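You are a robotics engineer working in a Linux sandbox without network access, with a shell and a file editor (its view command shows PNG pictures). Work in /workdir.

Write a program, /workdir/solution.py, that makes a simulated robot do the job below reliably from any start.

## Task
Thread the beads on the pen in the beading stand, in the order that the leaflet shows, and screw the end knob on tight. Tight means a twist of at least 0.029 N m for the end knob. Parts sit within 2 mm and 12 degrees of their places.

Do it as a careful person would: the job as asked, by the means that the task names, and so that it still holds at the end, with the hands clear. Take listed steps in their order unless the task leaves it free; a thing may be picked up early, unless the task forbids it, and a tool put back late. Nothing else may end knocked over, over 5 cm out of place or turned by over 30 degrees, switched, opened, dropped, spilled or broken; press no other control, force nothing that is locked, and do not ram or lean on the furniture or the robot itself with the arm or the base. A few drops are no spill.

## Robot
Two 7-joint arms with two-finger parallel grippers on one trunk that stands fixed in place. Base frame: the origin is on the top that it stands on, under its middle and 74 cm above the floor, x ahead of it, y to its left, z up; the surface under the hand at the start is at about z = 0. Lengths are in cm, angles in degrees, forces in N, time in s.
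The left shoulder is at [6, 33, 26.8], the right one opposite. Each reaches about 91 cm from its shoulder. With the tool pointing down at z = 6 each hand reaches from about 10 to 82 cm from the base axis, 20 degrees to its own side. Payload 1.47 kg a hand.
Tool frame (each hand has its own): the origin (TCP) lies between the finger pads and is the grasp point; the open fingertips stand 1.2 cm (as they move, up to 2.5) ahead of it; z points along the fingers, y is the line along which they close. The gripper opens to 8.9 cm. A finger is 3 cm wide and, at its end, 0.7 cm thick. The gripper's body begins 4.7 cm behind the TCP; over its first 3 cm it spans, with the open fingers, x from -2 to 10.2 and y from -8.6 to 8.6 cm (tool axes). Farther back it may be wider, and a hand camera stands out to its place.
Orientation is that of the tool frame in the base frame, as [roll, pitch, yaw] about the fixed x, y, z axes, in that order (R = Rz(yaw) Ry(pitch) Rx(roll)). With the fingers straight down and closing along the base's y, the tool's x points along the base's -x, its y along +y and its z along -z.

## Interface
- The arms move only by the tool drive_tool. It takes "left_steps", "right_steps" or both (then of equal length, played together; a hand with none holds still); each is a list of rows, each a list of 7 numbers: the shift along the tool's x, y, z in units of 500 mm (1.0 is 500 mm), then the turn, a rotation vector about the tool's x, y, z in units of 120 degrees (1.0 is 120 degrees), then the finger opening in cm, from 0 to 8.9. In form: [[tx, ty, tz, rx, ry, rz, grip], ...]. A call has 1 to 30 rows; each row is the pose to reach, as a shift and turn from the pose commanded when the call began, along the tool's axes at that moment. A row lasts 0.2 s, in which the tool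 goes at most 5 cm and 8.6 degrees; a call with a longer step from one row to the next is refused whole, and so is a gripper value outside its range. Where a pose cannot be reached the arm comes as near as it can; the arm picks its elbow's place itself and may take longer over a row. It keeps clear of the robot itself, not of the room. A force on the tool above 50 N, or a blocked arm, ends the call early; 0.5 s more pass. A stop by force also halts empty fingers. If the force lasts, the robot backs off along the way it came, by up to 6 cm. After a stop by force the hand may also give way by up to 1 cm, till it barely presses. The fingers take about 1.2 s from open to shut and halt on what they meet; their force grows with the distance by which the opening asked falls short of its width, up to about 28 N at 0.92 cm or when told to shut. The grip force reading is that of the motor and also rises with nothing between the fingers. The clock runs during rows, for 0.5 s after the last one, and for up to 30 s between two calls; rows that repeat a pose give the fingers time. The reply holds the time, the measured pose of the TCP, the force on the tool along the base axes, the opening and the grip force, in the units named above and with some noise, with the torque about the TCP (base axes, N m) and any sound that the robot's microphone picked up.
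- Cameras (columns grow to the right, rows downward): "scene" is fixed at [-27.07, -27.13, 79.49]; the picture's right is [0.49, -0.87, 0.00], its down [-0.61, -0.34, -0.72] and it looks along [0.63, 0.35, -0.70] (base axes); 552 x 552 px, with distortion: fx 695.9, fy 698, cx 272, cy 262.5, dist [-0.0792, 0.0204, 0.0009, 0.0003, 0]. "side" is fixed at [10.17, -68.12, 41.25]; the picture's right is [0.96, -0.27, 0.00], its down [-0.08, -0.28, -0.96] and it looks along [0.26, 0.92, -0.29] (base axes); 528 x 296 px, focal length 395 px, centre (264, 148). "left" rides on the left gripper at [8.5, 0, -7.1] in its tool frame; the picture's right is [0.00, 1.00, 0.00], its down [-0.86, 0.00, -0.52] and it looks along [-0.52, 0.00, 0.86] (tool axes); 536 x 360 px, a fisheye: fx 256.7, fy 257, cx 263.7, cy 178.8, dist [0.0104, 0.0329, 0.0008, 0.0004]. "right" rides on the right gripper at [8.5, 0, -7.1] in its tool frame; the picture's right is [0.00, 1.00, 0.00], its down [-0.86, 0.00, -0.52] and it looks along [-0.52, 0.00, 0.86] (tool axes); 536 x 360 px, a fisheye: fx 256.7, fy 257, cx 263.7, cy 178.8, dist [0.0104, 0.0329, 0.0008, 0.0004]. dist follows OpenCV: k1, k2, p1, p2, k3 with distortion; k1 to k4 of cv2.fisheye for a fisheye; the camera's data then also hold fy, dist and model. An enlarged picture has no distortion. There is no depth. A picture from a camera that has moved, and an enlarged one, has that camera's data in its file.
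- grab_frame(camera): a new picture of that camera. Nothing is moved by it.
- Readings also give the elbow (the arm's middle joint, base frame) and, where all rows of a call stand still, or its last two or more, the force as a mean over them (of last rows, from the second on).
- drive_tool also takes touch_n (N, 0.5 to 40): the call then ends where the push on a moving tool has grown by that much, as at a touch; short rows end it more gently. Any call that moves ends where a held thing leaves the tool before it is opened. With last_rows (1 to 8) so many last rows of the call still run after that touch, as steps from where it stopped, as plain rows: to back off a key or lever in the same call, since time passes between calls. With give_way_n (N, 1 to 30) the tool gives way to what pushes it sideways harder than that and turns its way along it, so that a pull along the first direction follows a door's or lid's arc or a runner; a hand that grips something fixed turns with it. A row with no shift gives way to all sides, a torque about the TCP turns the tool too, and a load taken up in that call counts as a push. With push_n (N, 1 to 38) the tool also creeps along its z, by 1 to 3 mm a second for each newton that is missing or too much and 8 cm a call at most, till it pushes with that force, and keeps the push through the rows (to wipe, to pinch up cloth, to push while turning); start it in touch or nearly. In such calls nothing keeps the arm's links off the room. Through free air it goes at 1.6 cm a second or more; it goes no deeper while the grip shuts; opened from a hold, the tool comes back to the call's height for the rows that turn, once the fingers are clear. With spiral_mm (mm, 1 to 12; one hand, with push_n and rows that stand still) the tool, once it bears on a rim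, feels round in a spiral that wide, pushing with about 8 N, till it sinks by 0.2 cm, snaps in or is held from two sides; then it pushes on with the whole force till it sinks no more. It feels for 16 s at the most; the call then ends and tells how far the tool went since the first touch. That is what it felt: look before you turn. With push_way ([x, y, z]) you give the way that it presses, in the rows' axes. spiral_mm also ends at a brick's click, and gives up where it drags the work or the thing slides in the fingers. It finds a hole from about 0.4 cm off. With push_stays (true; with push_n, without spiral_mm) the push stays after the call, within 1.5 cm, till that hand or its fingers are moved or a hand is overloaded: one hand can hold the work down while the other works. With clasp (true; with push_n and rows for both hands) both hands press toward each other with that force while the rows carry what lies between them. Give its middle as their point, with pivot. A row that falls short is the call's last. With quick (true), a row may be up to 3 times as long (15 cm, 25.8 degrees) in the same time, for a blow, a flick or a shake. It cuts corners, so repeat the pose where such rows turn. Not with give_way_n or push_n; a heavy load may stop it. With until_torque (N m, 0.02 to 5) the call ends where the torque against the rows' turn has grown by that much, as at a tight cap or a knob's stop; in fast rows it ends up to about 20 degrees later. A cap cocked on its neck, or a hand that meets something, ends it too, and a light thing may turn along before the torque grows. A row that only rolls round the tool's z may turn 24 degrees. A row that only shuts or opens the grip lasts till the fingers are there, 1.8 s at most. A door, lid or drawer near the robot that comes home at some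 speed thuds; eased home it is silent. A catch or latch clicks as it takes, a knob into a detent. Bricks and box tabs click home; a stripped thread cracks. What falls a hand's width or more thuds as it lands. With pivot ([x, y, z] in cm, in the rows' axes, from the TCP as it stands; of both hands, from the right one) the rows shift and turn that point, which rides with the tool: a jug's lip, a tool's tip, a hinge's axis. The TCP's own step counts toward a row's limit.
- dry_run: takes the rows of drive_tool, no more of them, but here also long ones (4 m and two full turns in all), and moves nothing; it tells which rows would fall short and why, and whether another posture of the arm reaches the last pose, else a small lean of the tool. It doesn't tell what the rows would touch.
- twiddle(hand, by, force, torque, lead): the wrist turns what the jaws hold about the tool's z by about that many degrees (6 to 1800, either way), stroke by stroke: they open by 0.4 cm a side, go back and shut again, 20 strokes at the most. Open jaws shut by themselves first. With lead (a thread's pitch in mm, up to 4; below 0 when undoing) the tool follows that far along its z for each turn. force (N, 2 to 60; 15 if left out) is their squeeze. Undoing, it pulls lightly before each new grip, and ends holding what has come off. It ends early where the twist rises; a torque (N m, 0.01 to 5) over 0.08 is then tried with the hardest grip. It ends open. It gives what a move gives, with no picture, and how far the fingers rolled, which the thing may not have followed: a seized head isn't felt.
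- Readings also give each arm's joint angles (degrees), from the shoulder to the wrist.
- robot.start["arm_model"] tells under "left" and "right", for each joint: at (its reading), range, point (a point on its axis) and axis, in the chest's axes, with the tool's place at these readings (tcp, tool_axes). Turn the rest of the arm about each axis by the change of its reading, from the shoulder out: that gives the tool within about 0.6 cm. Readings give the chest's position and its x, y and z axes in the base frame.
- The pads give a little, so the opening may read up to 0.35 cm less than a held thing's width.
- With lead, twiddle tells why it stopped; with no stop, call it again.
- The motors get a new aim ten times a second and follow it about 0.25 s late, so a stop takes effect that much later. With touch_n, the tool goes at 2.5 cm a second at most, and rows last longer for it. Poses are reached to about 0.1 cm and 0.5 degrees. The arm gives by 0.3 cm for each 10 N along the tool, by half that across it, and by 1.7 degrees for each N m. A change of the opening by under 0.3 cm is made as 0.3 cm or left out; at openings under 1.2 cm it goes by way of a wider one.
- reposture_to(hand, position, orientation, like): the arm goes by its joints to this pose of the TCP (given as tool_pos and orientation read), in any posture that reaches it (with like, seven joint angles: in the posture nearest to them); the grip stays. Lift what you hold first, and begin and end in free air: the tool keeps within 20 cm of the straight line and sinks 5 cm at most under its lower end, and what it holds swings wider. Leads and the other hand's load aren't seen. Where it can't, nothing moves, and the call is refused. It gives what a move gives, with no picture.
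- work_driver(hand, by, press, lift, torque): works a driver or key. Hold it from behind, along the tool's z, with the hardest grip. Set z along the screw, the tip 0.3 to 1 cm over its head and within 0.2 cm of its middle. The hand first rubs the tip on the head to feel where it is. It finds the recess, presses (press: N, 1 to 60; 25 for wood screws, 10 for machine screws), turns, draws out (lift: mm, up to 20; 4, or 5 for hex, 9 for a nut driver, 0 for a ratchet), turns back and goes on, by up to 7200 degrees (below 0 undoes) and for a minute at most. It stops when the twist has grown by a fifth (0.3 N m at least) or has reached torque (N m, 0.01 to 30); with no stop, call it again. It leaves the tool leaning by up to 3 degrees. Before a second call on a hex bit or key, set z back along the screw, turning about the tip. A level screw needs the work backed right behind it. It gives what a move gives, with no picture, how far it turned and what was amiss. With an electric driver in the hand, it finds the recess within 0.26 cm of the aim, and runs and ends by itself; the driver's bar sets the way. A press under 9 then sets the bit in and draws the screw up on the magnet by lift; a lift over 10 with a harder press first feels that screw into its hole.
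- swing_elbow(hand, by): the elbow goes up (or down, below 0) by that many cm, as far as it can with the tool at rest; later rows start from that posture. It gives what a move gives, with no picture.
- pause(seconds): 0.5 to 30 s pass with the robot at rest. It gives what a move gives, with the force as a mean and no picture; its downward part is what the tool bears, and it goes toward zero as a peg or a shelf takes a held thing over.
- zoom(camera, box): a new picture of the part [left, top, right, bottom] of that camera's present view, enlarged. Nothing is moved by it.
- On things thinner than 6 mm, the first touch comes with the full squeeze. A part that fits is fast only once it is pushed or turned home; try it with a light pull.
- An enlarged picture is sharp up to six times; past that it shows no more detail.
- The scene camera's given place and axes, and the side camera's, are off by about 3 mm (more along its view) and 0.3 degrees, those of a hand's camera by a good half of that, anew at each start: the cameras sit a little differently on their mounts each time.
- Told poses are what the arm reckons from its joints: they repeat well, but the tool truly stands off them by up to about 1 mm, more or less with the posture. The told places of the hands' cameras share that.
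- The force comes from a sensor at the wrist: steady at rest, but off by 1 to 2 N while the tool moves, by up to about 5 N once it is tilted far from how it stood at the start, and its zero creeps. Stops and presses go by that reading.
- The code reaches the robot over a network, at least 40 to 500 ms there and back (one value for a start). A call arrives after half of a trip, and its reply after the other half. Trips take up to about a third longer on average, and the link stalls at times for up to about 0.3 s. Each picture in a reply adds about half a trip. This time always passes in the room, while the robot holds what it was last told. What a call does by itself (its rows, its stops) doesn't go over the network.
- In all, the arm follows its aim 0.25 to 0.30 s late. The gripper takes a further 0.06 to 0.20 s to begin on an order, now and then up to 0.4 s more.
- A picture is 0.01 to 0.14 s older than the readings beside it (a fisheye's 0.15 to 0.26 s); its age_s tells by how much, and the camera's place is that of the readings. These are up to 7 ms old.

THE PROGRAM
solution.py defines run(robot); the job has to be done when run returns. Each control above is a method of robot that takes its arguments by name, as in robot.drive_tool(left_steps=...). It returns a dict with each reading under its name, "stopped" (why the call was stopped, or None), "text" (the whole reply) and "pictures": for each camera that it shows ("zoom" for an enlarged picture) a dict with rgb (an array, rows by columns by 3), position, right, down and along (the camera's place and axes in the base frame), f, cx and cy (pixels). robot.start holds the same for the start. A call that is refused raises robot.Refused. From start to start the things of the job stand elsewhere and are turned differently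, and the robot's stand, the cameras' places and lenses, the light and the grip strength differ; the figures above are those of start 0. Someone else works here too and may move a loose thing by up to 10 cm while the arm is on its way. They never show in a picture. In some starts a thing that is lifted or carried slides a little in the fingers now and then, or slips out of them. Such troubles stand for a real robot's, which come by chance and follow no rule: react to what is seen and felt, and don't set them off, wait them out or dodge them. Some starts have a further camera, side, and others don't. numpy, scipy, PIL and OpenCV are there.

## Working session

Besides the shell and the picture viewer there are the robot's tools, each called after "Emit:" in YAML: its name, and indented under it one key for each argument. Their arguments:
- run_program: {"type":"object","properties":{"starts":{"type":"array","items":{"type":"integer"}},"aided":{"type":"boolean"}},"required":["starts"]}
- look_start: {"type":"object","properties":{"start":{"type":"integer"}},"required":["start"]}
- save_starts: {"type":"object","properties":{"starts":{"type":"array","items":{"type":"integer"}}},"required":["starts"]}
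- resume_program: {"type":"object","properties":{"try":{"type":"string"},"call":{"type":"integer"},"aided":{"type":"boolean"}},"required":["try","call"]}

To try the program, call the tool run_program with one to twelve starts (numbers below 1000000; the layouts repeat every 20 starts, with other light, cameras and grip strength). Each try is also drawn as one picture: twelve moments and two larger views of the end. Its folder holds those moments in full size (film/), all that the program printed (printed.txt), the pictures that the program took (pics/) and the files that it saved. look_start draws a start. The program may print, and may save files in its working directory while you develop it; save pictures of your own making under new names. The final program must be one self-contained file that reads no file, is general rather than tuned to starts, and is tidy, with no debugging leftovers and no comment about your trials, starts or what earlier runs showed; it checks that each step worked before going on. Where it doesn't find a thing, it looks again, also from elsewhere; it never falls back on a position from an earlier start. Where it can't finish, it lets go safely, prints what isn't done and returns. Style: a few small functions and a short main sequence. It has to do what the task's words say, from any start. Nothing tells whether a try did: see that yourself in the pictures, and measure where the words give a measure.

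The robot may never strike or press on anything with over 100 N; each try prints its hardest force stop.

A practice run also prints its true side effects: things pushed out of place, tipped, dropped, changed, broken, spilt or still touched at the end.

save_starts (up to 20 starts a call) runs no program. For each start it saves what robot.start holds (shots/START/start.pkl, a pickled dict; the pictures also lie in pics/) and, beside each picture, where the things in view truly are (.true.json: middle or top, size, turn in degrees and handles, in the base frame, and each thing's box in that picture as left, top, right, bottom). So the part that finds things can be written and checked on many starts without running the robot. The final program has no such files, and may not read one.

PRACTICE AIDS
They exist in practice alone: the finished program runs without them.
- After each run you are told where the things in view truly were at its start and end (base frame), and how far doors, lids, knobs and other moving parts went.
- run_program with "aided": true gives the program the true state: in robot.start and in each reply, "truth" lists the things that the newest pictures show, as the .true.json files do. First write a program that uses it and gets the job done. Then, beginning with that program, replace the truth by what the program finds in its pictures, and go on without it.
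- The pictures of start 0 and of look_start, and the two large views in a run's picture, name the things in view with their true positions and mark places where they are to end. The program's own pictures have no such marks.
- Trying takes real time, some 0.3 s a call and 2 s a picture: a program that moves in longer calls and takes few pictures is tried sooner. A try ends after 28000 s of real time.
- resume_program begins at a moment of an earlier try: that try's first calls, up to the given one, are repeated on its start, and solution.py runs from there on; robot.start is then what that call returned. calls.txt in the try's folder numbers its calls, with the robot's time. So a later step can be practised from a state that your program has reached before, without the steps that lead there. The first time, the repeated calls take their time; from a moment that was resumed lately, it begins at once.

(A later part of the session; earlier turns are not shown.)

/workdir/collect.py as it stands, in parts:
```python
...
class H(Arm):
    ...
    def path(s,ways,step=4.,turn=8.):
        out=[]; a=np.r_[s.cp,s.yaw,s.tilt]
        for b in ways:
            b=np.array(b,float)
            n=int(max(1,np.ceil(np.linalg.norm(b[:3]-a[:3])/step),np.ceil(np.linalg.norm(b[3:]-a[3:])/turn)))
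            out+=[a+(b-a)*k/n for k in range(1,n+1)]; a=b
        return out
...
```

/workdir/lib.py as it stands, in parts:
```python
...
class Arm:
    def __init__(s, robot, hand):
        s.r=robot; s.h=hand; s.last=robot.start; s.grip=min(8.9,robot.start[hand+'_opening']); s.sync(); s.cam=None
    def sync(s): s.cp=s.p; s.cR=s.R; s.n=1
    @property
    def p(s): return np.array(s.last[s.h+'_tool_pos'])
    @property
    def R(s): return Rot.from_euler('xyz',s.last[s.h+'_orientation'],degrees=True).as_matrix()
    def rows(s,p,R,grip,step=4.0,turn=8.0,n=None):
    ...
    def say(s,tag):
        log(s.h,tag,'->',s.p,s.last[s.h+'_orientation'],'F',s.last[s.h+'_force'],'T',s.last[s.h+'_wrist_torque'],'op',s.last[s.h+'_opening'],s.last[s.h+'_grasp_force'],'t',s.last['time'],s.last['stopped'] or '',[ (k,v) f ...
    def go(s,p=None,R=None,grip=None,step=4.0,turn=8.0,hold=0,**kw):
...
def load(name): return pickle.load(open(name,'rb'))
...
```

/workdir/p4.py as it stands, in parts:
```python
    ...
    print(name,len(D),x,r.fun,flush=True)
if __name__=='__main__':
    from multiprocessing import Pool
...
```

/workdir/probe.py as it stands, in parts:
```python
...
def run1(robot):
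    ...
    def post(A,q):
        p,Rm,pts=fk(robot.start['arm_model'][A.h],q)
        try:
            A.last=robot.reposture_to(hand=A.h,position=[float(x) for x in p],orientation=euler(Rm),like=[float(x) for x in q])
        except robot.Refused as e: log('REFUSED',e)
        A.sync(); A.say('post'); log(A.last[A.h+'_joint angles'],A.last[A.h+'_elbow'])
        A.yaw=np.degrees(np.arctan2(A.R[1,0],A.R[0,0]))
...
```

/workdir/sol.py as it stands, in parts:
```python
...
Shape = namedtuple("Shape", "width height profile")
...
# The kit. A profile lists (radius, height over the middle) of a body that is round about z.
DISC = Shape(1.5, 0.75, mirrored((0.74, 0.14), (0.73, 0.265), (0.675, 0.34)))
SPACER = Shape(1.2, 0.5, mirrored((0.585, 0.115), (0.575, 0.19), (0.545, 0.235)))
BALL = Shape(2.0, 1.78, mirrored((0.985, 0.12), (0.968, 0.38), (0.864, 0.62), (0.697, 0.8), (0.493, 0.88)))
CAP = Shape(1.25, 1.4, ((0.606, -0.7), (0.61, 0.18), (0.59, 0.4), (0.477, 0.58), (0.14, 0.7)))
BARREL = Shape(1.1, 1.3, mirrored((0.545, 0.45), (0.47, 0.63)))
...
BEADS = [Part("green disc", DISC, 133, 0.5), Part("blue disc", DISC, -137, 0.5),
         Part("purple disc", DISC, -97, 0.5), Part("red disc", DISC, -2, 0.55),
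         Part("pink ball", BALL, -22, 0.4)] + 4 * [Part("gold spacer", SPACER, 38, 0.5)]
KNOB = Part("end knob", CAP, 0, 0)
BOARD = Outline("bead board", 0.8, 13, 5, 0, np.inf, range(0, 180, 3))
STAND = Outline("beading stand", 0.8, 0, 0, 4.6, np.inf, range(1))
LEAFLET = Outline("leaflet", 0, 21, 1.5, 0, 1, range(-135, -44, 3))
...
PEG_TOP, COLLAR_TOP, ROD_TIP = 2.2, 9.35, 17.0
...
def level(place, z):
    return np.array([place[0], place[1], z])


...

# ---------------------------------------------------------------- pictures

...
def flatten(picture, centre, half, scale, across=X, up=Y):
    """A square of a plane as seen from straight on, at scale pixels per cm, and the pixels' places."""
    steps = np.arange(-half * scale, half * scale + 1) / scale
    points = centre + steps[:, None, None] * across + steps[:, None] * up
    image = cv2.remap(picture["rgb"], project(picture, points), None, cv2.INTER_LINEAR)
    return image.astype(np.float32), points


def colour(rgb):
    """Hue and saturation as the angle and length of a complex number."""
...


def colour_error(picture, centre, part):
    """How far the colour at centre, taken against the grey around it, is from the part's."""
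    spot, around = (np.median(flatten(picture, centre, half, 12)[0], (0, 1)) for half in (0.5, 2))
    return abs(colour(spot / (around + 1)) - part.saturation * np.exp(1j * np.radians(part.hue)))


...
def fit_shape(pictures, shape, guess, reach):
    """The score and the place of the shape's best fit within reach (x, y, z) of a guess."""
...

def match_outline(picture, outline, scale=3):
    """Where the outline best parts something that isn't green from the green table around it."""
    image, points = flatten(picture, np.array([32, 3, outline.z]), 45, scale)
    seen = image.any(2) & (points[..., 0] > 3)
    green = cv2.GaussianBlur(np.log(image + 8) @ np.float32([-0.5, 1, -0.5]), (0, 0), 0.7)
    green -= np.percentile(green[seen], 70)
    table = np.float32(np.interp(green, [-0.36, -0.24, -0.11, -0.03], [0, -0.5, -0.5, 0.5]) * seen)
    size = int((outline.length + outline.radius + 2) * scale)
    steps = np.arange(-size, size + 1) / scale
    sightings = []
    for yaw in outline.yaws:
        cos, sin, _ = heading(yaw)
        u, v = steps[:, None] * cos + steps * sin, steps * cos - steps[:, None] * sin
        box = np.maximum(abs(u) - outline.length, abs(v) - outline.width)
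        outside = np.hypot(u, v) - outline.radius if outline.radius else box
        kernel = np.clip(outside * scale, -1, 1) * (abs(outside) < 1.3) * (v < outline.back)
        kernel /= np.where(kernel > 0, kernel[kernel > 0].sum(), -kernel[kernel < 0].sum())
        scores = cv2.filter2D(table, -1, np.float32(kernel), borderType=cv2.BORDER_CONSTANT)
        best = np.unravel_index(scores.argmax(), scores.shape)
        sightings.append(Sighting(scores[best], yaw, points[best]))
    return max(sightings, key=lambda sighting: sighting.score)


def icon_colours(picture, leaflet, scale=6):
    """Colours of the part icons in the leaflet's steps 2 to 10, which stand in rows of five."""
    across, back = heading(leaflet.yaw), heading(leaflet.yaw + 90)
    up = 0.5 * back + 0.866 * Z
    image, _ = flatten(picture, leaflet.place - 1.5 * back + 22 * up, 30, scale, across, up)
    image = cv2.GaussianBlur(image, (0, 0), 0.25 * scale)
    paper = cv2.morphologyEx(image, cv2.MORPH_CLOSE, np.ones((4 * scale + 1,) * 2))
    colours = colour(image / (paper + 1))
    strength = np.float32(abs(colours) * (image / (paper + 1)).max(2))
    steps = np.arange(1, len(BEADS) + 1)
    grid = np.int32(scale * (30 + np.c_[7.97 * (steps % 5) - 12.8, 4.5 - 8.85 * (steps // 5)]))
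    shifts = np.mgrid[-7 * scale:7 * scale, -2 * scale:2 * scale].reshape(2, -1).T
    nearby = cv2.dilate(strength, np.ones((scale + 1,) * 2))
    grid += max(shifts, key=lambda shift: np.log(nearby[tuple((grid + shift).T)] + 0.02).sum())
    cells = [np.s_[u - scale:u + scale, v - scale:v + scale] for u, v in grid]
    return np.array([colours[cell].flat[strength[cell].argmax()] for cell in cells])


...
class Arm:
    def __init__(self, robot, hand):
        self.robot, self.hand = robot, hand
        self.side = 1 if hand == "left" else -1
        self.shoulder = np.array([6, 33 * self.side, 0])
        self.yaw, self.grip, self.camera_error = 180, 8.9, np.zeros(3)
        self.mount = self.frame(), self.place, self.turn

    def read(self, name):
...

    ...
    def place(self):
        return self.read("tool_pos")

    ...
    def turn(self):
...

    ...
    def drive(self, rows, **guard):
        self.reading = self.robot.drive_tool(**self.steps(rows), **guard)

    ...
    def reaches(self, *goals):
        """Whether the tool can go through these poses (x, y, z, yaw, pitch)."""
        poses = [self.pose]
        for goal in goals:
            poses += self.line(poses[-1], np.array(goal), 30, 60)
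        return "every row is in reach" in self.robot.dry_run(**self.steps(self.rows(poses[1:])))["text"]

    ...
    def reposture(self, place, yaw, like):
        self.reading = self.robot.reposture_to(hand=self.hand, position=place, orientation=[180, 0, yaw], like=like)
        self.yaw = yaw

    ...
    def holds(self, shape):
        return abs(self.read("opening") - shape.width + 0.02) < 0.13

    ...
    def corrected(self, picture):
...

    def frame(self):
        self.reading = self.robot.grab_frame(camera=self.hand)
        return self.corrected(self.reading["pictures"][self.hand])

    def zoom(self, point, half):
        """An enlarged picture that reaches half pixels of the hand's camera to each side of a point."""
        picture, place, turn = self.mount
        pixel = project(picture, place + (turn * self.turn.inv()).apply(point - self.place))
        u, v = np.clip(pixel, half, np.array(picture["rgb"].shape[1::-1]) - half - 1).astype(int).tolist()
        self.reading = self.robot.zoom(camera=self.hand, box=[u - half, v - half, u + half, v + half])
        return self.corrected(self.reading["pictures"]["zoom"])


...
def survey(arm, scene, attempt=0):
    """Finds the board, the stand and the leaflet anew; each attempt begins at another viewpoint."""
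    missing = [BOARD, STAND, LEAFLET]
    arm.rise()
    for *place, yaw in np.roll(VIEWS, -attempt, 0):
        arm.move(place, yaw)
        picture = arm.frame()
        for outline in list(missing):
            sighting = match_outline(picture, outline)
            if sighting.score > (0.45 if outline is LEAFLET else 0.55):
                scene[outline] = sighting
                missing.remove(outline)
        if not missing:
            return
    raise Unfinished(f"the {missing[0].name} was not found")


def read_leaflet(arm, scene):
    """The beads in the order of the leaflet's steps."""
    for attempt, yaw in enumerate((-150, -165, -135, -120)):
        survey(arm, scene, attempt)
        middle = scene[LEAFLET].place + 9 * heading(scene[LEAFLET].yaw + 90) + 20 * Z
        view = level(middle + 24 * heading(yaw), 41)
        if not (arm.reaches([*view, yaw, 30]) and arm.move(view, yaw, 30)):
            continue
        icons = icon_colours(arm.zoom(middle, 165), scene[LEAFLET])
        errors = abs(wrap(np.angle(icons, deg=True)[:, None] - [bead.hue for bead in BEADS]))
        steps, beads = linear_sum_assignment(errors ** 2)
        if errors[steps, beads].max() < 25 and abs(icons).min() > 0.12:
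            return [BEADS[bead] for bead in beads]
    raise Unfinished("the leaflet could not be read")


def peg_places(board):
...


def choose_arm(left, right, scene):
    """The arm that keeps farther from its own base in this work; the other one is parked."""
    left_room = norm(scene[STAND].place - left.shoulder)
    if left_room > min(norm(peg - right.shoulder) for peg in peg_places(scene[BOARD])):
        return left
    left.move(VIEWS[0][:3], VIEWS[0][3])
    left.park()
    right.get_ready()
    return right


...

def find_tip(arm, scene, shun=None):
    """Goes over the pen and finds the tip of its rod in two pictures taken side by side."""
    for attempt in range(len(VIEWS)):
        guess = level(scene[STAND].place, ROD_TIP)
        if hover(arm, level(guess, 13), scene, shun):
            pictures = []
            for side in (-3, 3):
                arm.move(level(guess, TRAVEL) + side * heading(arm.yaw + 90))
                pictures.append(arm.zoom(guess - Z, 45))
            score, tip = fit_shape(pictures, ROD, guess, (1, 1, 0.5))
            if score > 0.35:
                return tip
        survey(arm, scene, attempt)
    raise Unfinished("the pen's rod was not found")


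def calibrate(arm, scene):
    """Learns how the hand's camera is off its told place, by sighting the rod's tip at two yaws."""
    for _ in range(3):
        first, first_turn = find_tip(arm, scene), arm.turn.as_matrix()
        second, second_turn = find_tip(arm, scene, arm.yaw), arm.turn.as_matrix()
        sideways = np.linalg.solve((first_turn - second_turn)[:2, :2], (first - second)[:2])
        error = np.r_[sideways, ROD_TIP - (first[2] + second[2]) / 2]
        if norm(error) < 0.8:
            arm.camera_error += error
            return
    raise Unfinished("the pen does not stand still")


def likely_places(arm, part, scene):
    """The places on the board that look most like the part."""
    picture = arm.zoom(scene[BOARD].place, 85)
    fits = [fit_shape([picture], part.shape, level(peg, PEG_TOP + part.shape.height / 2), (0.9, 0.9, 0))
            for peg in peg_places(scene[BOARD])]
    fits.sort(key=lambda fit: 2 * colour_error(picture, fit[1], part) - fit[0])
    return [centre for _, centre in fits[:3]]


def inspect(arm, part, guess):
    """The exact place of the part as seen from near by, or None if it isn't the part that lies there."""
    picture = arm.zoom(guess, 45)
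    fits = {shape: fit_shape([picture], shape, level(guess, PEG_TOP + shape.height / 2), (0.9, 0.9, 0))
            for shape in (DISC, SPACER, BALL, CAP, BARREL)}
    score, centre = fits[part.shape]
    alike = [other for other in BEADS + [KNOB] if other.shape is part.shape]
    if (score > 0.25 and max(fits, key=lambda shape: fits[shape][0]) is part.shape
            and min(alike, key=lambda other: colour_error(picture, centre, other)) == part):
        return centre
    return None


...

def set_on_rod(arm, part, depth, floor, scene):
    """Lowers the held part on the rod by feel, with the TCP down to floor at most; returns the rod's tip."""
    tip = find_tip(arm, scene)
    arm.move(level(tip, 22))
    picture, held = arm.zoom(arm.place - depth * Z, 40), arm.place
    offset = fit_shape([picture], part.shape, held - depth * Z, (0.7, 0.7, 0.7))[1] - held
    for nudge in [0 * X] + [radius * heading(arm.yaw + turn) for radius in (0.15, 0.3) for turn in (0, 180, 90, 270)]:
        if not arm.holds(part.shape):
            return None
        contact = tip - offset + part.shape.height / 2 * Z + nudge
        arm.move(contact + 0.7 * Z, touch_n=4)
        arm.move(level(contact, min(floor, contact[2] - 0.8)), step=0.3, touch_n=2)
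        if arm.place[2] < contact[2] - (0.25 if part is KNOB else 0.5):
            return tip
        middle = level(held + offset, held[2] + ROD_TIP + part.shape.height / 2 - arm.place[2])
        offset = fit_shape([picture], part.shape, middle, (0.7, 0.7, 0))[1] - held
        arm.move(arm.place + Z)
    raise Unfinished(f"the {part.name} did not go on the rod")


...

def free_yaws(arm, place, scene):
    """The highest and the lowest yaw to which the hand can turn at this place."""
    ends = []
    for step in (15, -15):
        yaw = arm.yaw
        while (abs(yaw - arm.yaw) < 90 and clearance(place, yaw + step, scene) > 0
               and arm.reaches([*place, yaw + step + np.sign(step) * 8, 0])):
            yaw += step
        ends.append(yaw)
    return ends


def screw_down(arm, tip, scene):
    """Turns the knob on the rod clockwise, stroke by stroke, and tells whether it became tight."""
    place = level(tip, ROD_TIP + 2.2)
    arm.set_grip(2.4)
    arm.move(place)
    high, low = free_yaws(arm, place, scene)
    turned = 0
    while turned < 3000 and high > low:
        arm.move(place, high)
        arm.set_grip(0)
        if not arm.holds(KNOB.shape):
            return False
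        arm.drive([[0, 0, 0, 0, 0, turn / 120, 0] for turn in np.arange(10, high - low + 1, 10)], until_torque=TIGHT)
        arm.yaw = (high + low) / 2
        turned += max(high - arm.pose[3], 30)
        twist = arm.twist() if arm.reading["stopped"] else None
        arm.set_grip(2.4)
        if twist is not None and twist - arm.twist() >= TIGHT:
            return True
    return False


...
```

View /workdir/v/a.png

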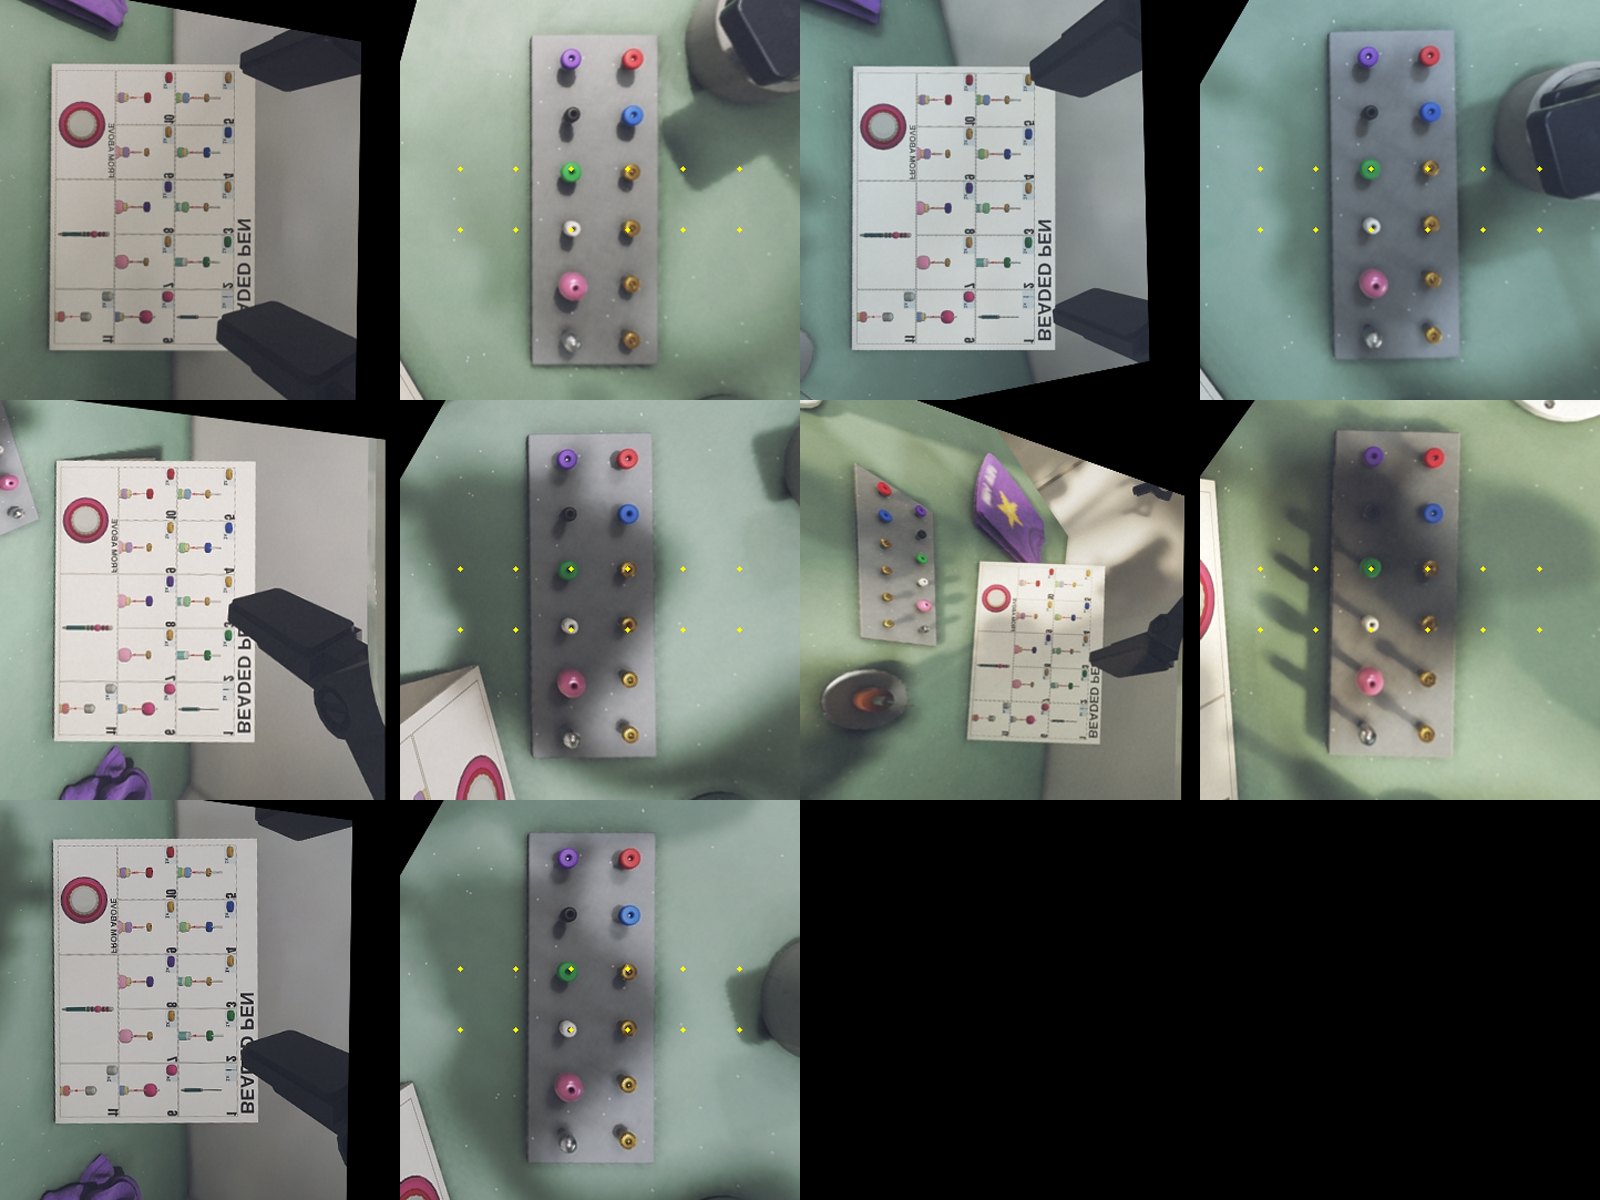

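```bash
cd /workdir && cat > t3.py <<'EOF'
from lib import load
import glob,time,re
from sol import *
np.set_printoptions(suppress=True,precision=2,linewidth=220)
d='runs/014_start24/z'
g=lambda t:load(sorted(glob.glob(f'{d}/*_{t}.pkl'))[0])
c=g('survey'); bz=g('boardz'); b=match_outline(c,BOARD); print(b)
for peg in peg_places(b):
    s,P=fit_shape([bz],DISC,level(peg,2.6),(.9,.9,0))
    spot, around = (np.median(flatten(bz, P, half, 12)[0], (0, 1)) for half in (0.5, 2))
    print(peg,P,round(s,2),spot,around)
print([(t['name'],t['centre']) for t in g('board')['truth'] if 'bead' in t['name']])
EOF
python t3.py
```

```text
Sighting(score=np.float32(0.86105996), yaw=60, place=array([17.33,  4.33,  0.8 ]))
[14.08 -5.91  0.8 ] [14.94 -4.89  2.6 ] 0.62 [75. 75. 80.] [179. 175. 177.]
[10.09 -3.61  0.8 ] [11.06 -2.71  2.6 ] 0.49 [96. 97. 99.] [185. 180. 179.]
[16.18 -2.27  0.8 ] [16.02 -2.2   2.6 ] 0.4 [63. 62. 66.] [169. 167. 166.]
[12.19  0.03  0.8 ] [13.16  0.92  2.6 ] 0.54 [63. 63. 72.] [161. 160. 160.]
[18.28  1.36  0.8 ] [19.08  2.24  2.6 ] 0.51 [60. 64. 68.] [149. 150. 145.]
[14.29  3.66  0.8 ] [15.22  4.36  2.6 ] 0.41 [72. 72. 75.] [152. 150. 147.]
[20.38  5.    0.8 ] [20.16  5.15  2.6 ] 0.45 [207. 201. 197.] [143. 142. 139.]
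[16.39  7.3   0.8 ] [17.24  7.87  2.6 ] 0.28 [71. 70. 73.] [136. 135. 132.]
[22.48  8.64  0.8 ] [22.22  8.86  2.6 ] 0.68 [209. 130. 167.] [129. 123. 125.]
[18.49 10.94  0.8 ] [18.6  10.89  2.6 ] 0.46 [120.  96.  62.] [130. 129. 126.]
[24.58 12.28  0.8 ] [24.83 12.7   2.6 ] 0.5 [119. 119. 115.] [123. 123. 120.]
[20.59 14.58  0.8 ] [20.74 14.56  2.6 ] 0.45 [111.  88.  62.] [121. 121. 117.]
[('beadable pen', [18.0, 27.5, 9.2]), ('disc bead', [18.0, 1.7, 2.6]), ('spacer bead', [20.3, 14.9, 2.5]), ('disc bead', [11.9, 0.4, 2.6]), ('spacer bead', [18.2, 11.3, 2.5]), ('glitter ball bead', [22.2, 9.0, 3.1]), ('spacer bead', [16.1, 7.6, 2.5]), ('disc bead', [13.8, -5.6, 2.6]), ('spacer bead', [14.0, 4.0, 2.5]), ('disc bead', [9.8, -3.3, 2.6]), ('barrel bead', [20.1, 5.3, 2.9]), ('barrel bead', [15.9, -1.9, 2.9]), ('bead board', [17.1, 4.7, 1.3]), ('beading leaflet', [46.4, 15.6, 13.3]), ('beading stand', [18.0, 27.5, 2.6])]
```

```bash
cd /workdir && python - <<'EOF'
import re
s=open('sol.py').read()
s=s.replace('''    spot, around = (np.median(flatten(picture, centre, half, 12)[0], (0, 1)) for half in (0.5, 2))
    return abs(colour(spot / (around + 1))''','''    spot = np.median(flatten(picture, centre, 0.5, 12)[0], (0, 1))
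    around = np.median(flatten(picture, level(centre, BOARD.z), 2, 12)[0], (0, 1))
    return abs(colour(spot / (around + 1))''')
s=s.replace('''def match_outline(picture, outline, scale=3):
    """Where the outline best parts something that isn't green from the green table around it."""
    image, points = flatten(picture, np.array([32, 3, outline.z]), 45, scale)
    seen = image.any(2) & (points[..., 0] > 3)
''','''def match_outline(picture, outline, beyond=3, centre=(32, 3), half=45, scale=3):
    """Where, beyond that x, the outline best parts a thing from the green table around it."""
    image, points = flatten(picture, level(centre, outline.z), half, scale)
    seen = image.any(2) & (points[..., 0] > beyond)
''')
s=s.replace("(abs(outside) < 1.3)","(abs(outside) * scale < 4)")
s=s.replace('''            sighting = match_outline(picture, outline)
            if sighting.score > (0.45 if outline is LEAFLET else 0.55):
''','''            sighting = match_outline(picture, outline, scene[BOARD].place[0] + 5 if outline is LEAFLET else 3)
            if sighting.score > (0.35 if outline is LEAFLET else 0.55):
''')
s=s.replace('''        for outline in list(missing):
''','''        for outline in list(missing):
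            if outline is LEAFLET and BOARD in missing:
                continue
''')
s=s.replace('"bead board", 0.8,','"bead board", 0.4,')
s=s.replace('''    picture = arm.zoom(scene[BOARD].place, 85)
    fits = [fit_shape([picture], part.shape, level(peg, PEG_TOP + part.shape.height / 2), (0.9, 0.9, 0))
            for peg in peg_places(scene[BOARD])]
''','''    _, yaw, place = scene[BOARD]
    picture = arm.zoom(place, 90)
    board = match_outline(picture, BOARD._replace(yaws=np.arange(yaw - 3, yaw + 3.1, 0.5)), 0, place, 17, 8)
    fits = [fit_shape([picture], part.shape, level(peg, PEG_TOP + part.shape.height / 2), (0.25, 0.25, 0))
            for peg in peg_places(board)]
''')
s=s.replace("level(guess, PEG_TOP + shape.height / 2), (0.9, 0.9, 0))","level(guess, PEG_TOP + shape.height / 2), (0.5, 0.5, 0))")
s=s.replace("Shape(1.5, 0.75","Shape(1.46, 0.75").replace("Shape(1.2, 0.5","Shape(1.16, 0.5").replace("Shape(1.25, 1.4","Shape(1.28, 1.4").replace("- shape.width + 0.02) < 0.13","- shape.width) < 0.13")
open('sol.py','w').write(s)
EOF
cat > dev.py <<'EOF'
"""Dev harness: runs sol.py with logging and picture saving."""
import sys,os,pickle,time,traceback,inspect,importlib
sys.path.insert(0,'/workdir')
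import numpy as np, cv2
np.set_printoptions(suppress=True,precision=2,linewidth=250)
def instrument(S,robot):
    f=open('log.txt','w'); os.makedirs('z',exist_ok=True); st=dict(n=0,calls=0,truth=None,t0=time.time(),known={})
    def log(*a): print(*a,file=f,flush=True)
    def fmt(x):
        if isinstance(x,S['Part']): return x.name
        if isinstance(x,S['Outline']): return x.name
        if isinstance(x,S['Shape']): return [k for k,v in S.items() if v is x and k.isupper()][0]
        if isinstance(x,(float,np.floating)): return f'{x:.3f}'
        if isinstance(x,np.ndarray): return str(x) if x.size<13 else '..'
        if isinstance(x,dict) or isinstance(x,S['Arm']): return ''
        if isinstance(x,(list,tuple)): return '('+' '.join(fmt(y) for y in x)+')'
        return str(x)
    class Proxy:
        Refused=robot.Refused; start=robot.start
        def __getattr__(s,name):
            def call(**kw):
                try: r=getattr(robot,name)(**kw)
                except robot.Refused as e: log('REFUSED',name,e); raise
                st['calls']+=1
                if r.get('truth'): st['truth']=r['truth']
                if name=='dry_run':
                    if 'every row' not in r['text']: log('      dry',r['text'][:160].replace('\n',' '))
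                    return r
                h=kw.get('hand') or kw.get('camera') or ('left' if 'left_steps' in kw else 'right' if 'right_steps' in kw else st.get('h','left')); st['h']=h
                if name in('drive_tool','reposture_to','pause'):
                    extra=[(k,v) for k,v in r.items() if not k.startswith(('left','right','chest')) and k not in('text','pictures','truth','time','stopped')]
                    log(f"    #{st['calls']} {name[:5]} {h[0]} t{r['time']}",r[h+'_tool_pos'],r[h+'_orientation'],'F',r[h+'_force'],'Tz',r[h+'_wrist_torque'][2],'op',r[h+'_opening'],'j',np.round(r[h+'_joint angles']).astype(int),('STOP '+r['stopped']) if r['stopped'] else '',('SOUND '+str(extra)) if extra else '')
                return r
            return call
    def wrap(name):
        fn=S[name]
        def w(*a,**k):
            if name in BIG: log(f'{name}>',*[fmt(x) for x in a])
            r=fn(*a,**k); 
            if name=='fit_shape' and inspect.stack()[1].function in('likely_places','<listcomp>'): return r
            log(f'  {name}',*[fmt(x) for x in a],'=',fmt(r)); return r
        S[name]=w
    BIG=('thread','fasten','calibrate','pick','set_on_rod','screw_down','read_leaflet')
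    for n in BIG+('fit_shape','match_outline','hover','find_tip','inspect','likely_places','free_yaws','choose_arm'):
        if n in S: wrap(n)
    ic=S['icon_colours']
    def icw(*a,**k):
        r=ic(*a,**k); log('  icons',np.angle(r,deg=True).round(),abs(r)); return r
    S['icon_colours']=icw
    A=S['Arm']
    def saver(name):
        fn=getattr(A,name)
        def w(self,*a,**k):
            c=fn(self,*a,**k); st['n']+=1; tag=f"z/{st['n']:03d}_{inspect.stack()[1].function.strip('<>')}"
            pickle.dump(dict(c,args=a,p=self.place,R=self.turn.as_matrix(),truth=st['truth'],err=self.camera_error.copy(),op=self.read('opening')),open(tag+'.pkl','wb')); cv2.imwrite(tag+'.jpg',c['rgb'][:,:,::-1],[1,92]); log('    pic',tag,fmt(a)); return c
        setattr(A,name,w)
    saver('frame'); saver('zoom')
    tw=A.twist
    def tww(self): r=tw(self); log('  twist',round(r,3)); return r
    A.twist=tww
    S['print']=lambda *a:(log('PRINT',*a),print(*a))
    return Proxy(),log,st
def load_sol(path='/workdir/sol.py'):
    S={'__name__':'sol'}; src=open(path).read(); open('sol_used.py','w').write(src); exec(compile(src,path,'exec'),S); return S
def run(robot,main=None):
    S=load_sol(); p,log,st=instrument(S,robot)
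    try: (main or (lambda S,p,log,st:S['run'](p)))(S,p,log,st)
    except Exception: log('EXC',traceback.format_exc()); print('EXC',traceback.format_exc()[-400:])
    log('END calls',st['calls'],'pics',st['n'],'real',round(time.time()-st['t0']))
EOF
cat > solution.py <<'EOF'
import sys; sys.path.insert(0,'/workdir')
import importlib, dev
importlib.reload(dev)
def run(robot): dev.run(robot)
EOF
cat > t1.py <<'EOF'
from lib import load
import glob,time,re
from sol import *
np.set_printoptions(suppress=True,precision=2,linewidth=220)
for d in sorted(glob.glob('runs/01[4-6]*/z')):
    g=lambda t:load(sorted(glob.glob(f'{d}/*_{t}.pkl'))[0])
    try: c=g('survey'); lz=g('leafz'); bz=g('boardz')
    except IndexError: continue
    sc={o:match_outline(c,o) for o in (BOARD,STAND)}; sc[LEAFLET]=match_outline(c,LEAFLET,sc[BOARD].place[0]+5); print(d,[round(float(s.score),2) for s in sc.values()],sc[LEAFLET])
    t=time.time(); ic=icon_colours(lz,sc[LEAFLET]); print('  icons',np.angle(ic,deg=True).round(),abs(ic),time.time()-t)
    T=g('board')['truth']; _,yaw,place=sc[BOARD]
    board = match_outline(bz, BOARD._replace(yaws=np.arange(yaw - 3, yaw + 3.1, 0.5)), 0, place, 17, 8); print('  ',board,[(q['centre'],q['yaw']) for q in T if q['name']=='bead board'])
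    for part in BEADS[:6]+[KNOB]:
        t=time.time()
        fits=[fit_shape([bz],part.shape,level(peg,PEG_TOP+part.shape.height/2),(.25,.25,0)) for peg in peg_places(board)]
        r=sorted([(2*colour_error(bz,f[1],part)-f[0],f[0],min(T,key=lambda q:norm(q['centre']-f[1]))['name'][:6]) for f in fits])
        print('  ',part.name,[f'{a:.2f} {b:.2f} {n}' for a,b,n in r[:5]],round(time.time()-t,1))
EOF
python t1.py
```

```text
runs/014_start24/z [0.86, 0.84, 0.82] Sighting(score=np.float32(0.8199525), yaw=-90, place=array([38.67, 14.67,  0.  ]))
  icons [ 145.   34. -132.   33.  -23.   33. -106.   35.   -6.] [0.35 0.38 0.48 0.39 0.48 0.37 0.37 0.4  0.54] 0.03829479217529297
   Sighting(score=np.float32(0.77577966), yaw=np.float64(60.0), place=array([17.12,  4.46,  0.4 ])) [([17.1, 4.7, 1.3], -120.0)]
   green disc ['-0.53 0.60 disc b', '0.58 0.45 barrel', '0.65 0.40 barrel', '0.66 0.32 end kn', '0.85 0.55 disc b'] 0.4
   blue disc ['-0.45 0.55 disc b', '0.28 0.47 disc b', '0.42 0.40 barrel', '0.57 0.45 barrel', '0.61 0.68 glitte'] 0.3
   purple disc ['-0.14 0.47 disc b', '0.23 0.55 disc b', '0.25 0.68 glitte', '0.45 0.40 barrel', '0.55 0.45 barrel'] 0.3
   red disc ['-0.57 0.59 disc b', '-0.03 0.68 glitte', '0.19 0.45 spacer', '0.20 0.46 spacer', '0.21 0.47 spacer'] 0.3
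   pink ball ['-0.44 0.68 glitte', '-0.00 0.44 disc b', '0.23 0.47 spacer', '0.25 0.45 spacer', '0.38 0.41 spacer'] 0.3
   gold spacer ['-0.43 0.57 spacer', '-0.43 0.62 spacer', '-0.41 0.57 spacer', '-0.34 0.58 spacer', '0.09 0.62 disc b'] 0.3
   end knob ['-0.68 0.74 barrel', '-0.38 0.53 barrel', '-0.38 0.41 end kn', '0.02 0.60 glitte', '0.20 0.43 disc b'] 0.3
runs/016_start21/z [0.9, 0.79, 0.74] Sighting(score=np.float32(0.7405768), yaw=-69, place=array([35.67,  7.33,  0.  ]))
  icons [ 145.   33. -132.   31.  -24.   34. -109.   34.   -9.] [0.34 0.37 0.49 0.36 0.49 0.37 0.37 0.35 0.46] 0.03311896324157715
   Sighting(score=np.float32(0.73683333), yaw=np.float64(76.0), place=array([14.21,  1.21,  0.4 ])) [([14.1, 1.3, 1.3], -104.0)]
   green disc ['-0.54 0.63 disc b', '0.38 0.66 barrel', '0.62 0.44 barrel', '0.65 0.53 spacer', '0.69 0.31 end kn'] 0.2
   blue disc ['-0.46 0.56 disc b', '0.24 0.50 disc b', '0.39 0.44 barrel', '0.46 0.66 barrel', '0.81 0.31 end kn'] 0.2
   purple disc ['-0.27 0.50 disc b', '0.13 0.56 disc b', '0.41 0.44 barrel', '0.41 0.66 barrel', '0.43 0.65 glitte'] 0.2
   red disc ['-0.52 0.61 disc b', '-0.16 0.65 glitte', '0.19 0.47 spacer', '0.23 0.41 spacer', '0.28 0.41 spacer'] 0.2
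   pink ball ['-0.65 0.73 glitte', '0.09 0.42 disc b', '0.23 0.45 spacer', '0.23 0.41 spacer', '0.32 0.39 spacer'] 0.2
   gold spacer ['-0.47 0.60 spacer', '-0.42 0.53 spacer', '-0.40 0.53 spacer', '-0.39 0.51 spacer', '0.01 0.85 barrel'] 0.2
   end knob ['-0.61 0.78 barrel', '-0.46 0.61 barrel', '-0.22 0.38 end kn', '0.10 0.61 glitte', '0.27 0.55 spacer'] 0.2
runs/016_start25/z [0.81, 0.69, 0.74] Sighting(score=np.float32(0.73505056), yaw=-90, place=array([34.67, 28.67,  0.  ]))
  icons [ 132.   41. -131.   40.  -24.   39. -101.   40.   -4.] [0.39 0.46 0.51 0.44 0.49 0.43 0.4  0.44 0.55] 0.0354914665222168
   Sighting(score=np.float32(0.74432194), yaw=np.float64(75.5), place=array([23.  ,  4.88,  0.4 ])) [([22.9, 4.8, 1.3], -104.0)]
   green disc ['-0.46 0.59 disc b', '0.43 0.59 barrel', '0.67 0.39 barrel', '0.75 0.50 spacer', '0.76 0.25 end kn'] 0.2
   blue disc ['-0.47 0.50 disc b', '0.22 0.51 disc b', '0.37 0.39 barrel', '0.55 0.59 barrel', '0.74 0.59 disc b'] 0.2
   purple disc ['-0.21 0.51 disc b', '0.17 0.50 disc b', '0.41 0.39 barrel', '0.52 0.59 barrel', '0.53 0.61 glitte'] 0.2
   red disc ['-0.60 0.63 disc b', '-0.20 0.61 glitte', '0.23 0.37 spacer', '0.28 0.50 spacer', '0.34 0.43 spacer'] 0.2
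   pink ball ['-0.62 0.70 glitte', '-0.10 0.50 disc b', '0.34 0.28 spacer', '0.36 0.31 spacer', '0.44 0.29 barrel'] 0.2
   gold spacer ['-0.38 0.57 spacer', '-0.36 0.56 spacer', '-0.33 0.58 spacer', '-0.19 0.46 spacer', '0.03 0.69 disc b'] 0.2
   end knob ['-0.60 0.74 barrel', '-0.32 0.56 barrel', '-0.24 0.31 end kn', '0.13 0.57 disc b', '0.24 0.40 spacer'] 0.2
runs/016_start32/z [0.9, 0.72, 0.59] Sighting(score=np.float32(0.5861525), yaw=-93, place=array([38.67, -8.67,  0.  ]))
  icons [ 149.   32. -130.   46.  -22.   32. -108.   45.    2.] [0.27 0.28 0.41 0.46 0.43 0.25 0.31 0.43 0.54] 0.032158613204956055
   Sighting(score=np.float32(0.6075596), yaw=np.float64(79.5), place=array([ 23.21, -15.21,   0.4 ])) [([23.3, -15.3, 1.3], -100.0)]
   green disc ['-0.46 0.62 disc b', '0.39 0.59 barrel', '0.60 0.43 end kn', '0.69 0.28 barrel', '0.73 0.55 spacer'] 0.3
   blue disc ['-0.49 0.55 disc b', '0.11 0.50 disc b', '0.38 0.59 barrel', '0.54 0.43 end kn', '0.54 0.28 barrel'] 0.3
   purple disc ['-0.19 0.50 disc b', '0.07 0.55 disc b', '0.34 0.50 glitte', '0.41 0.59 barrel', '0.53 0.43 end kn'] 0.3
   red disc ['-0.50 0.60 disc b', '0.21 0.55 spacer', '0.23 0.50 glitte', '0.26 0.44 spacer', '0.29 0.39 spacer'] 0.3
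   pink ball ['-0.34 0.54 glitte', '0.19 0.32 disc b', '0.33 0.29 spacer', '0.50 0.32 spacer', '0.51 0.31 end kn'] 0.3
   gold spacer ['-0.39 0.60 spacer', '-0.20 0.56 spacer', '-0.15 0.54 spacer', '-0.08 0.41 spacer', '0.18 0.64 disc b'] 0.3
   end knob ['-0.67 0.70 barrel', '-0.37 0.44 end kn', '-0.07 0.27 barrel', '0.12 0.52 spacer', '0.14 0.44 glitte'] 0.3
runs/016_start37/z [0.76, 0.75, 0.65] Sighting(score=np.float32(0.6534506), yaw=-87, place=array([34.  , 18.67,  0.  ]))
  icons [ 136.   38. -132.   38.  -24.   37. -104.   38.   -6.] [0.4  0.46 0.54 0.46 0.5  0.45 0.43 0.45 0.57] 0.03343534469604492
   Sighting(score=np.float32(0.6924046), yaw=np.float64(74.5), place=array([18.12, -5.  ,  0.4 ])) [([18.1, -5.1, 1.3], -105.0)]
   green disc ['-0.58 0.62 disc b', '0.39 0.63 barrel', '0.66 0.38 barrel', '0.66 0.56 disc b', '0.73 0.27 end kn'] 0.3
   blue disc ['-0.36 0.56 disc b', '0.14 0.59 disc b', '0.34 0.38 barrel', '0.49 0.63 barrel', '0.67 0.27 end kn'] 0.3
   purple disc ['-0.29 0.59 disc b', '0.25 0.56 disc b', '0.42 0.38 barrel', '0.44 0.58 glitte', '0.46 0.63 barrel'] 0.3
   red disc ['-0.59 0.60 disc b', '-0.06 0.58 glitte', '0.20 0.45 spacer', '0.29 0.51 spacer', '0.30 0.39 spacer'] 0.3
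   pink ball ['-0.58 0.62 glitte', '-0.18 0.54 disc b', '0.20 0.52 spacer', '0.21 0.38 spacer', '0.30 0.29 spacer'] 0.3
   gold spacer ['-0.45 0.58 spacer', '-0.44 0.57 spacer', '-0.41 0.58 spacer', '-0.39 0.56 spacer', '0.02 0.70 disc b'] 0.3
   end knob ['-0.64 0.76 barrel', '-0.29 0.56 barrel', '-0.19 0.26 end kn', '0.09 0.62 disc b', '0.21 0.51 glitte'] 0.3
```

Emit:
run_program:
  starts: [41]
  aided: true

```text
start 41: the program ran to its end; ended at 1 s after 1 calls; force stops 0; side effects: none; picture: runs/018_start41/film.png
truly, at the start (base frame, cm): beadable pen middle [18.0, 22.5, 9.2], turned -90.0 degrees; disc bead middle [15.8, -1.3, 2.6], turned 76.0 degrees; spacer bead middle [14.4, 12.0, 2.5], turned 76.0 degrees; disc bead middle [10.3, -4.3, 2.6], turned 76.0 degrees; spacer bead middle [13.4, 8.0, 2.5], turned 76.0 degrees; glitter ball bead middle [17.8, 6.9, 3.1], turned 76.0 degrees; spacer bead middle [12.3, 3.9, 2.5], turned 76.0 degrees; disc bead middle [13.8, -9.5, 2.6], turned 76.0 degrees; spacer bead middle [11.3, -0.2, 2.5], turned 76.0 degrees; disc bead middle [9.3, -8.3, 2.6], turned 76.0 degrees; end knob middle [18.8, 10.9, 2.9], turned 76.0 degrees; beading leaflet middle [42.7, 11.2, 13.3], turned -69.0 degrees; folded purple t-shirt middle [38.0, -28.0, 3.1], turned -89.0 degrees; folded purple t-shirt middle [39.0, -27.6, 1.0], turned -91.0 degrees; beading stand middle [18.0, 22.5, 2.6], turned -90.0 degrees; barrel bead middle [16.8, 2.8, 2.9], turned 76.0 degrees
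truly, at the end (base frame, cm): beadable pen middle [18.0, 22.5, 9.2], turned -90.0 degrees; disc bead middle [15.8, -1.3, 2.6], turned 76.0 degrees; spacer bead middle [14.4, 12.0, 2.5], turned 76.0 degrees; disc bead middle [10.3, -4.3, 2.6], turned 76.0 degrees; spacer bead middle [13.4, 8.0, 2.5], turned 76.0 degrees; glitter ball bead middle [17.8, 6.9, 3.1], turned 76.0 degrees; spacer bead middle [12.3, 3.9, 2.5], turned 76.0 degrees; disc bead middle [13.8, -9.5, 2.6], turned 76.0 degrees; spacer bead middle [11.3, -0.2, 2.5], turned 76.0 degrees; disc bead middle [9.3, -8.3, 2.6], turned 76.0 degrees; end knob middle [18.8, 10.9, 2.9], turned 76.0 degrees; beading leaflet middle [42.7, 11.2, 13.3], turned -69.0 degrees; folded purple t-shirt middle [38.0, -28.0, 3.1], turned -89.0 degrees; folded purple t-shirt middle [39.0, -27.6, 1.0], turned -91.0 degrees; beading stand middle [18.0, 22.5, 2.6], turned -90.0 degrees; barrel bead middle [16.8, 2.8, 2.9], turned 76.0 degrees
EXC                    ^^^^^^^^^
  File "/workdir/sol.py", line 208, in turn
    return Rotation.from_euler("xyz", self.read("orientation"), degrees=True)
                                      ~~~~~~~~~^^^^^^^^^^^^^^^
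  File "/workdir/sol.py", line 200, in read
    return np.array(self.reading[f"{self.hand}_{name}"])
                    ~~~~~~~~~~~~^^^^^^^^^^^^^^^^^^^^^^^
KeyError: 'left_orientation'
```

```bash
cd /workdir && python - <<'EOF'
s=open('sol.py').read()
s=s.replace('''        self.robot, self.hand = robot, hand
''','''        self.robot, self.hand, self.reading = robot, hand, robot.start
''')
s=s.replace('''        self.reading = self.robot.grab_frame(camera=self.hand)
        return self.corrected(self.reading["pictures"][self.hand])
''','''        return self.corrected(self.robot.grab_frame(camera=self.hand)["pictures"][self.hand])
''')
s=s.replace('''        self.reading = self.robot.zoom(camera=self.hand, box=[u - half, v - half, u + half, v + half])
        return self.corrected(self.reading["pictures"]["zoom"])
''','''        reply = self.robot.zoom(camera=self.hand, box=[u - half, v - half, u + half, v + half])
        return self.corrected(reply["pictures"]["zoom"])
''')
open('sol.py','w').write(s)
EOF
```

```text
(no output)
```

Emit:
run_program:
  starts: [41]
  aided: true

```text
start 41: the program ran to its end; ended at 660 s after 359 calls; force stops 0; side effects: none; picture: runs/019_start41/film.png
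truly, at the start (base frame, cm): beadable pen middle [18.0, 22.5, 9.2], turned -90.0 degrees; disc bead middle [15.8, -1.3, 2.6], turned 76.0 degrees; spacer bead middle [14.4, 12.0, 2.5], turned 76.0 degrees; disc bead middle [10.3, -4.3, 2.6], turned 76.0 degrees; spacer bead middle [13.4, 8.0, 2.5], turned 76.0 degrees; glitter ball bead middle [17.8, 6.9, 3.1], turned 76.0 degrees; spacer bead middle [12.3, 3.9, 2.5], turned 76.0 degrees; disc bead middle [13.8, -9.5, 2.6], turned 76.0 degrees; spacer bead middle [11.3, -0.2, 2.5], turned 76.0 degrees; disc bead middle [9.3, -8.3, 2.6], turned 76.0 degrees; end knob middle [18.8, 10.9, 2.9], turned 76.0 degrees; beading leaflet middle [42.7, 11.2, 13.3], turned -69.0 degrees; folded purple t-shirt middle [38.0, -28.0, 3.1], turned -89.0 degrees; folded purple t-shirt middle [39.0, -27.6, 1.0], turned -91.0 degrees; beading stand middle [18.0, 22.5, 2.6], turned -90.0 degrees; barrel bead middle [16.8, 2.8, 2.9], turned 76.0 degrees
truly, at the end (base frame, cm): beadable pen middle [18.0, 22.5, 9.2], turned -90.0 degrees; disc bead middle [18.0, 22.5, 9.8], turned 37.0 degrees; spacer bead middle [18.0, 22.5, 10.4], turned 63.0 degrees; disc bead middle [18.0, 22.5, 11.0], turned 53.0 degrees; spacer bead middle [18.0, 22.5, 11.6], turned 26.0 degrees; glitter ball bead middle [18.0, 22.5, 12.8], turned 12.0 degrees; spacer bead middle [18.0, 22.5, 14.0], turned 8.0 degrees; disc bead middle [18.0, 22.5, 14.6], turned 61.0 degrees; spacer bead middle [18.0, 22.5, 15.2], turned 24.0 degrees; disc bead middle [18.0, 22.5, 15.8], turned 69.0 degrees; end knob middle [18.9, 10.9, 2.9], turned 76.0 degrees; barrel bead middle [14.8, -5.4, 2.9], turned 76.0 degrees; barrel bead middle [16.9, 2.7, 2.9], turned 76.0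 degrees; bead board middle [14.1, 1.3, 1.3], turned -104.0 degrees; beading leaflet middle [42.7, 11.2, 13.3], turned -69.0 degrees; folded purple t-shirt middle [38.0, -28.0, 3.1], turned -89.0 degrees
Stopped: the end knob could not be picked up. Not done: end knob.
```

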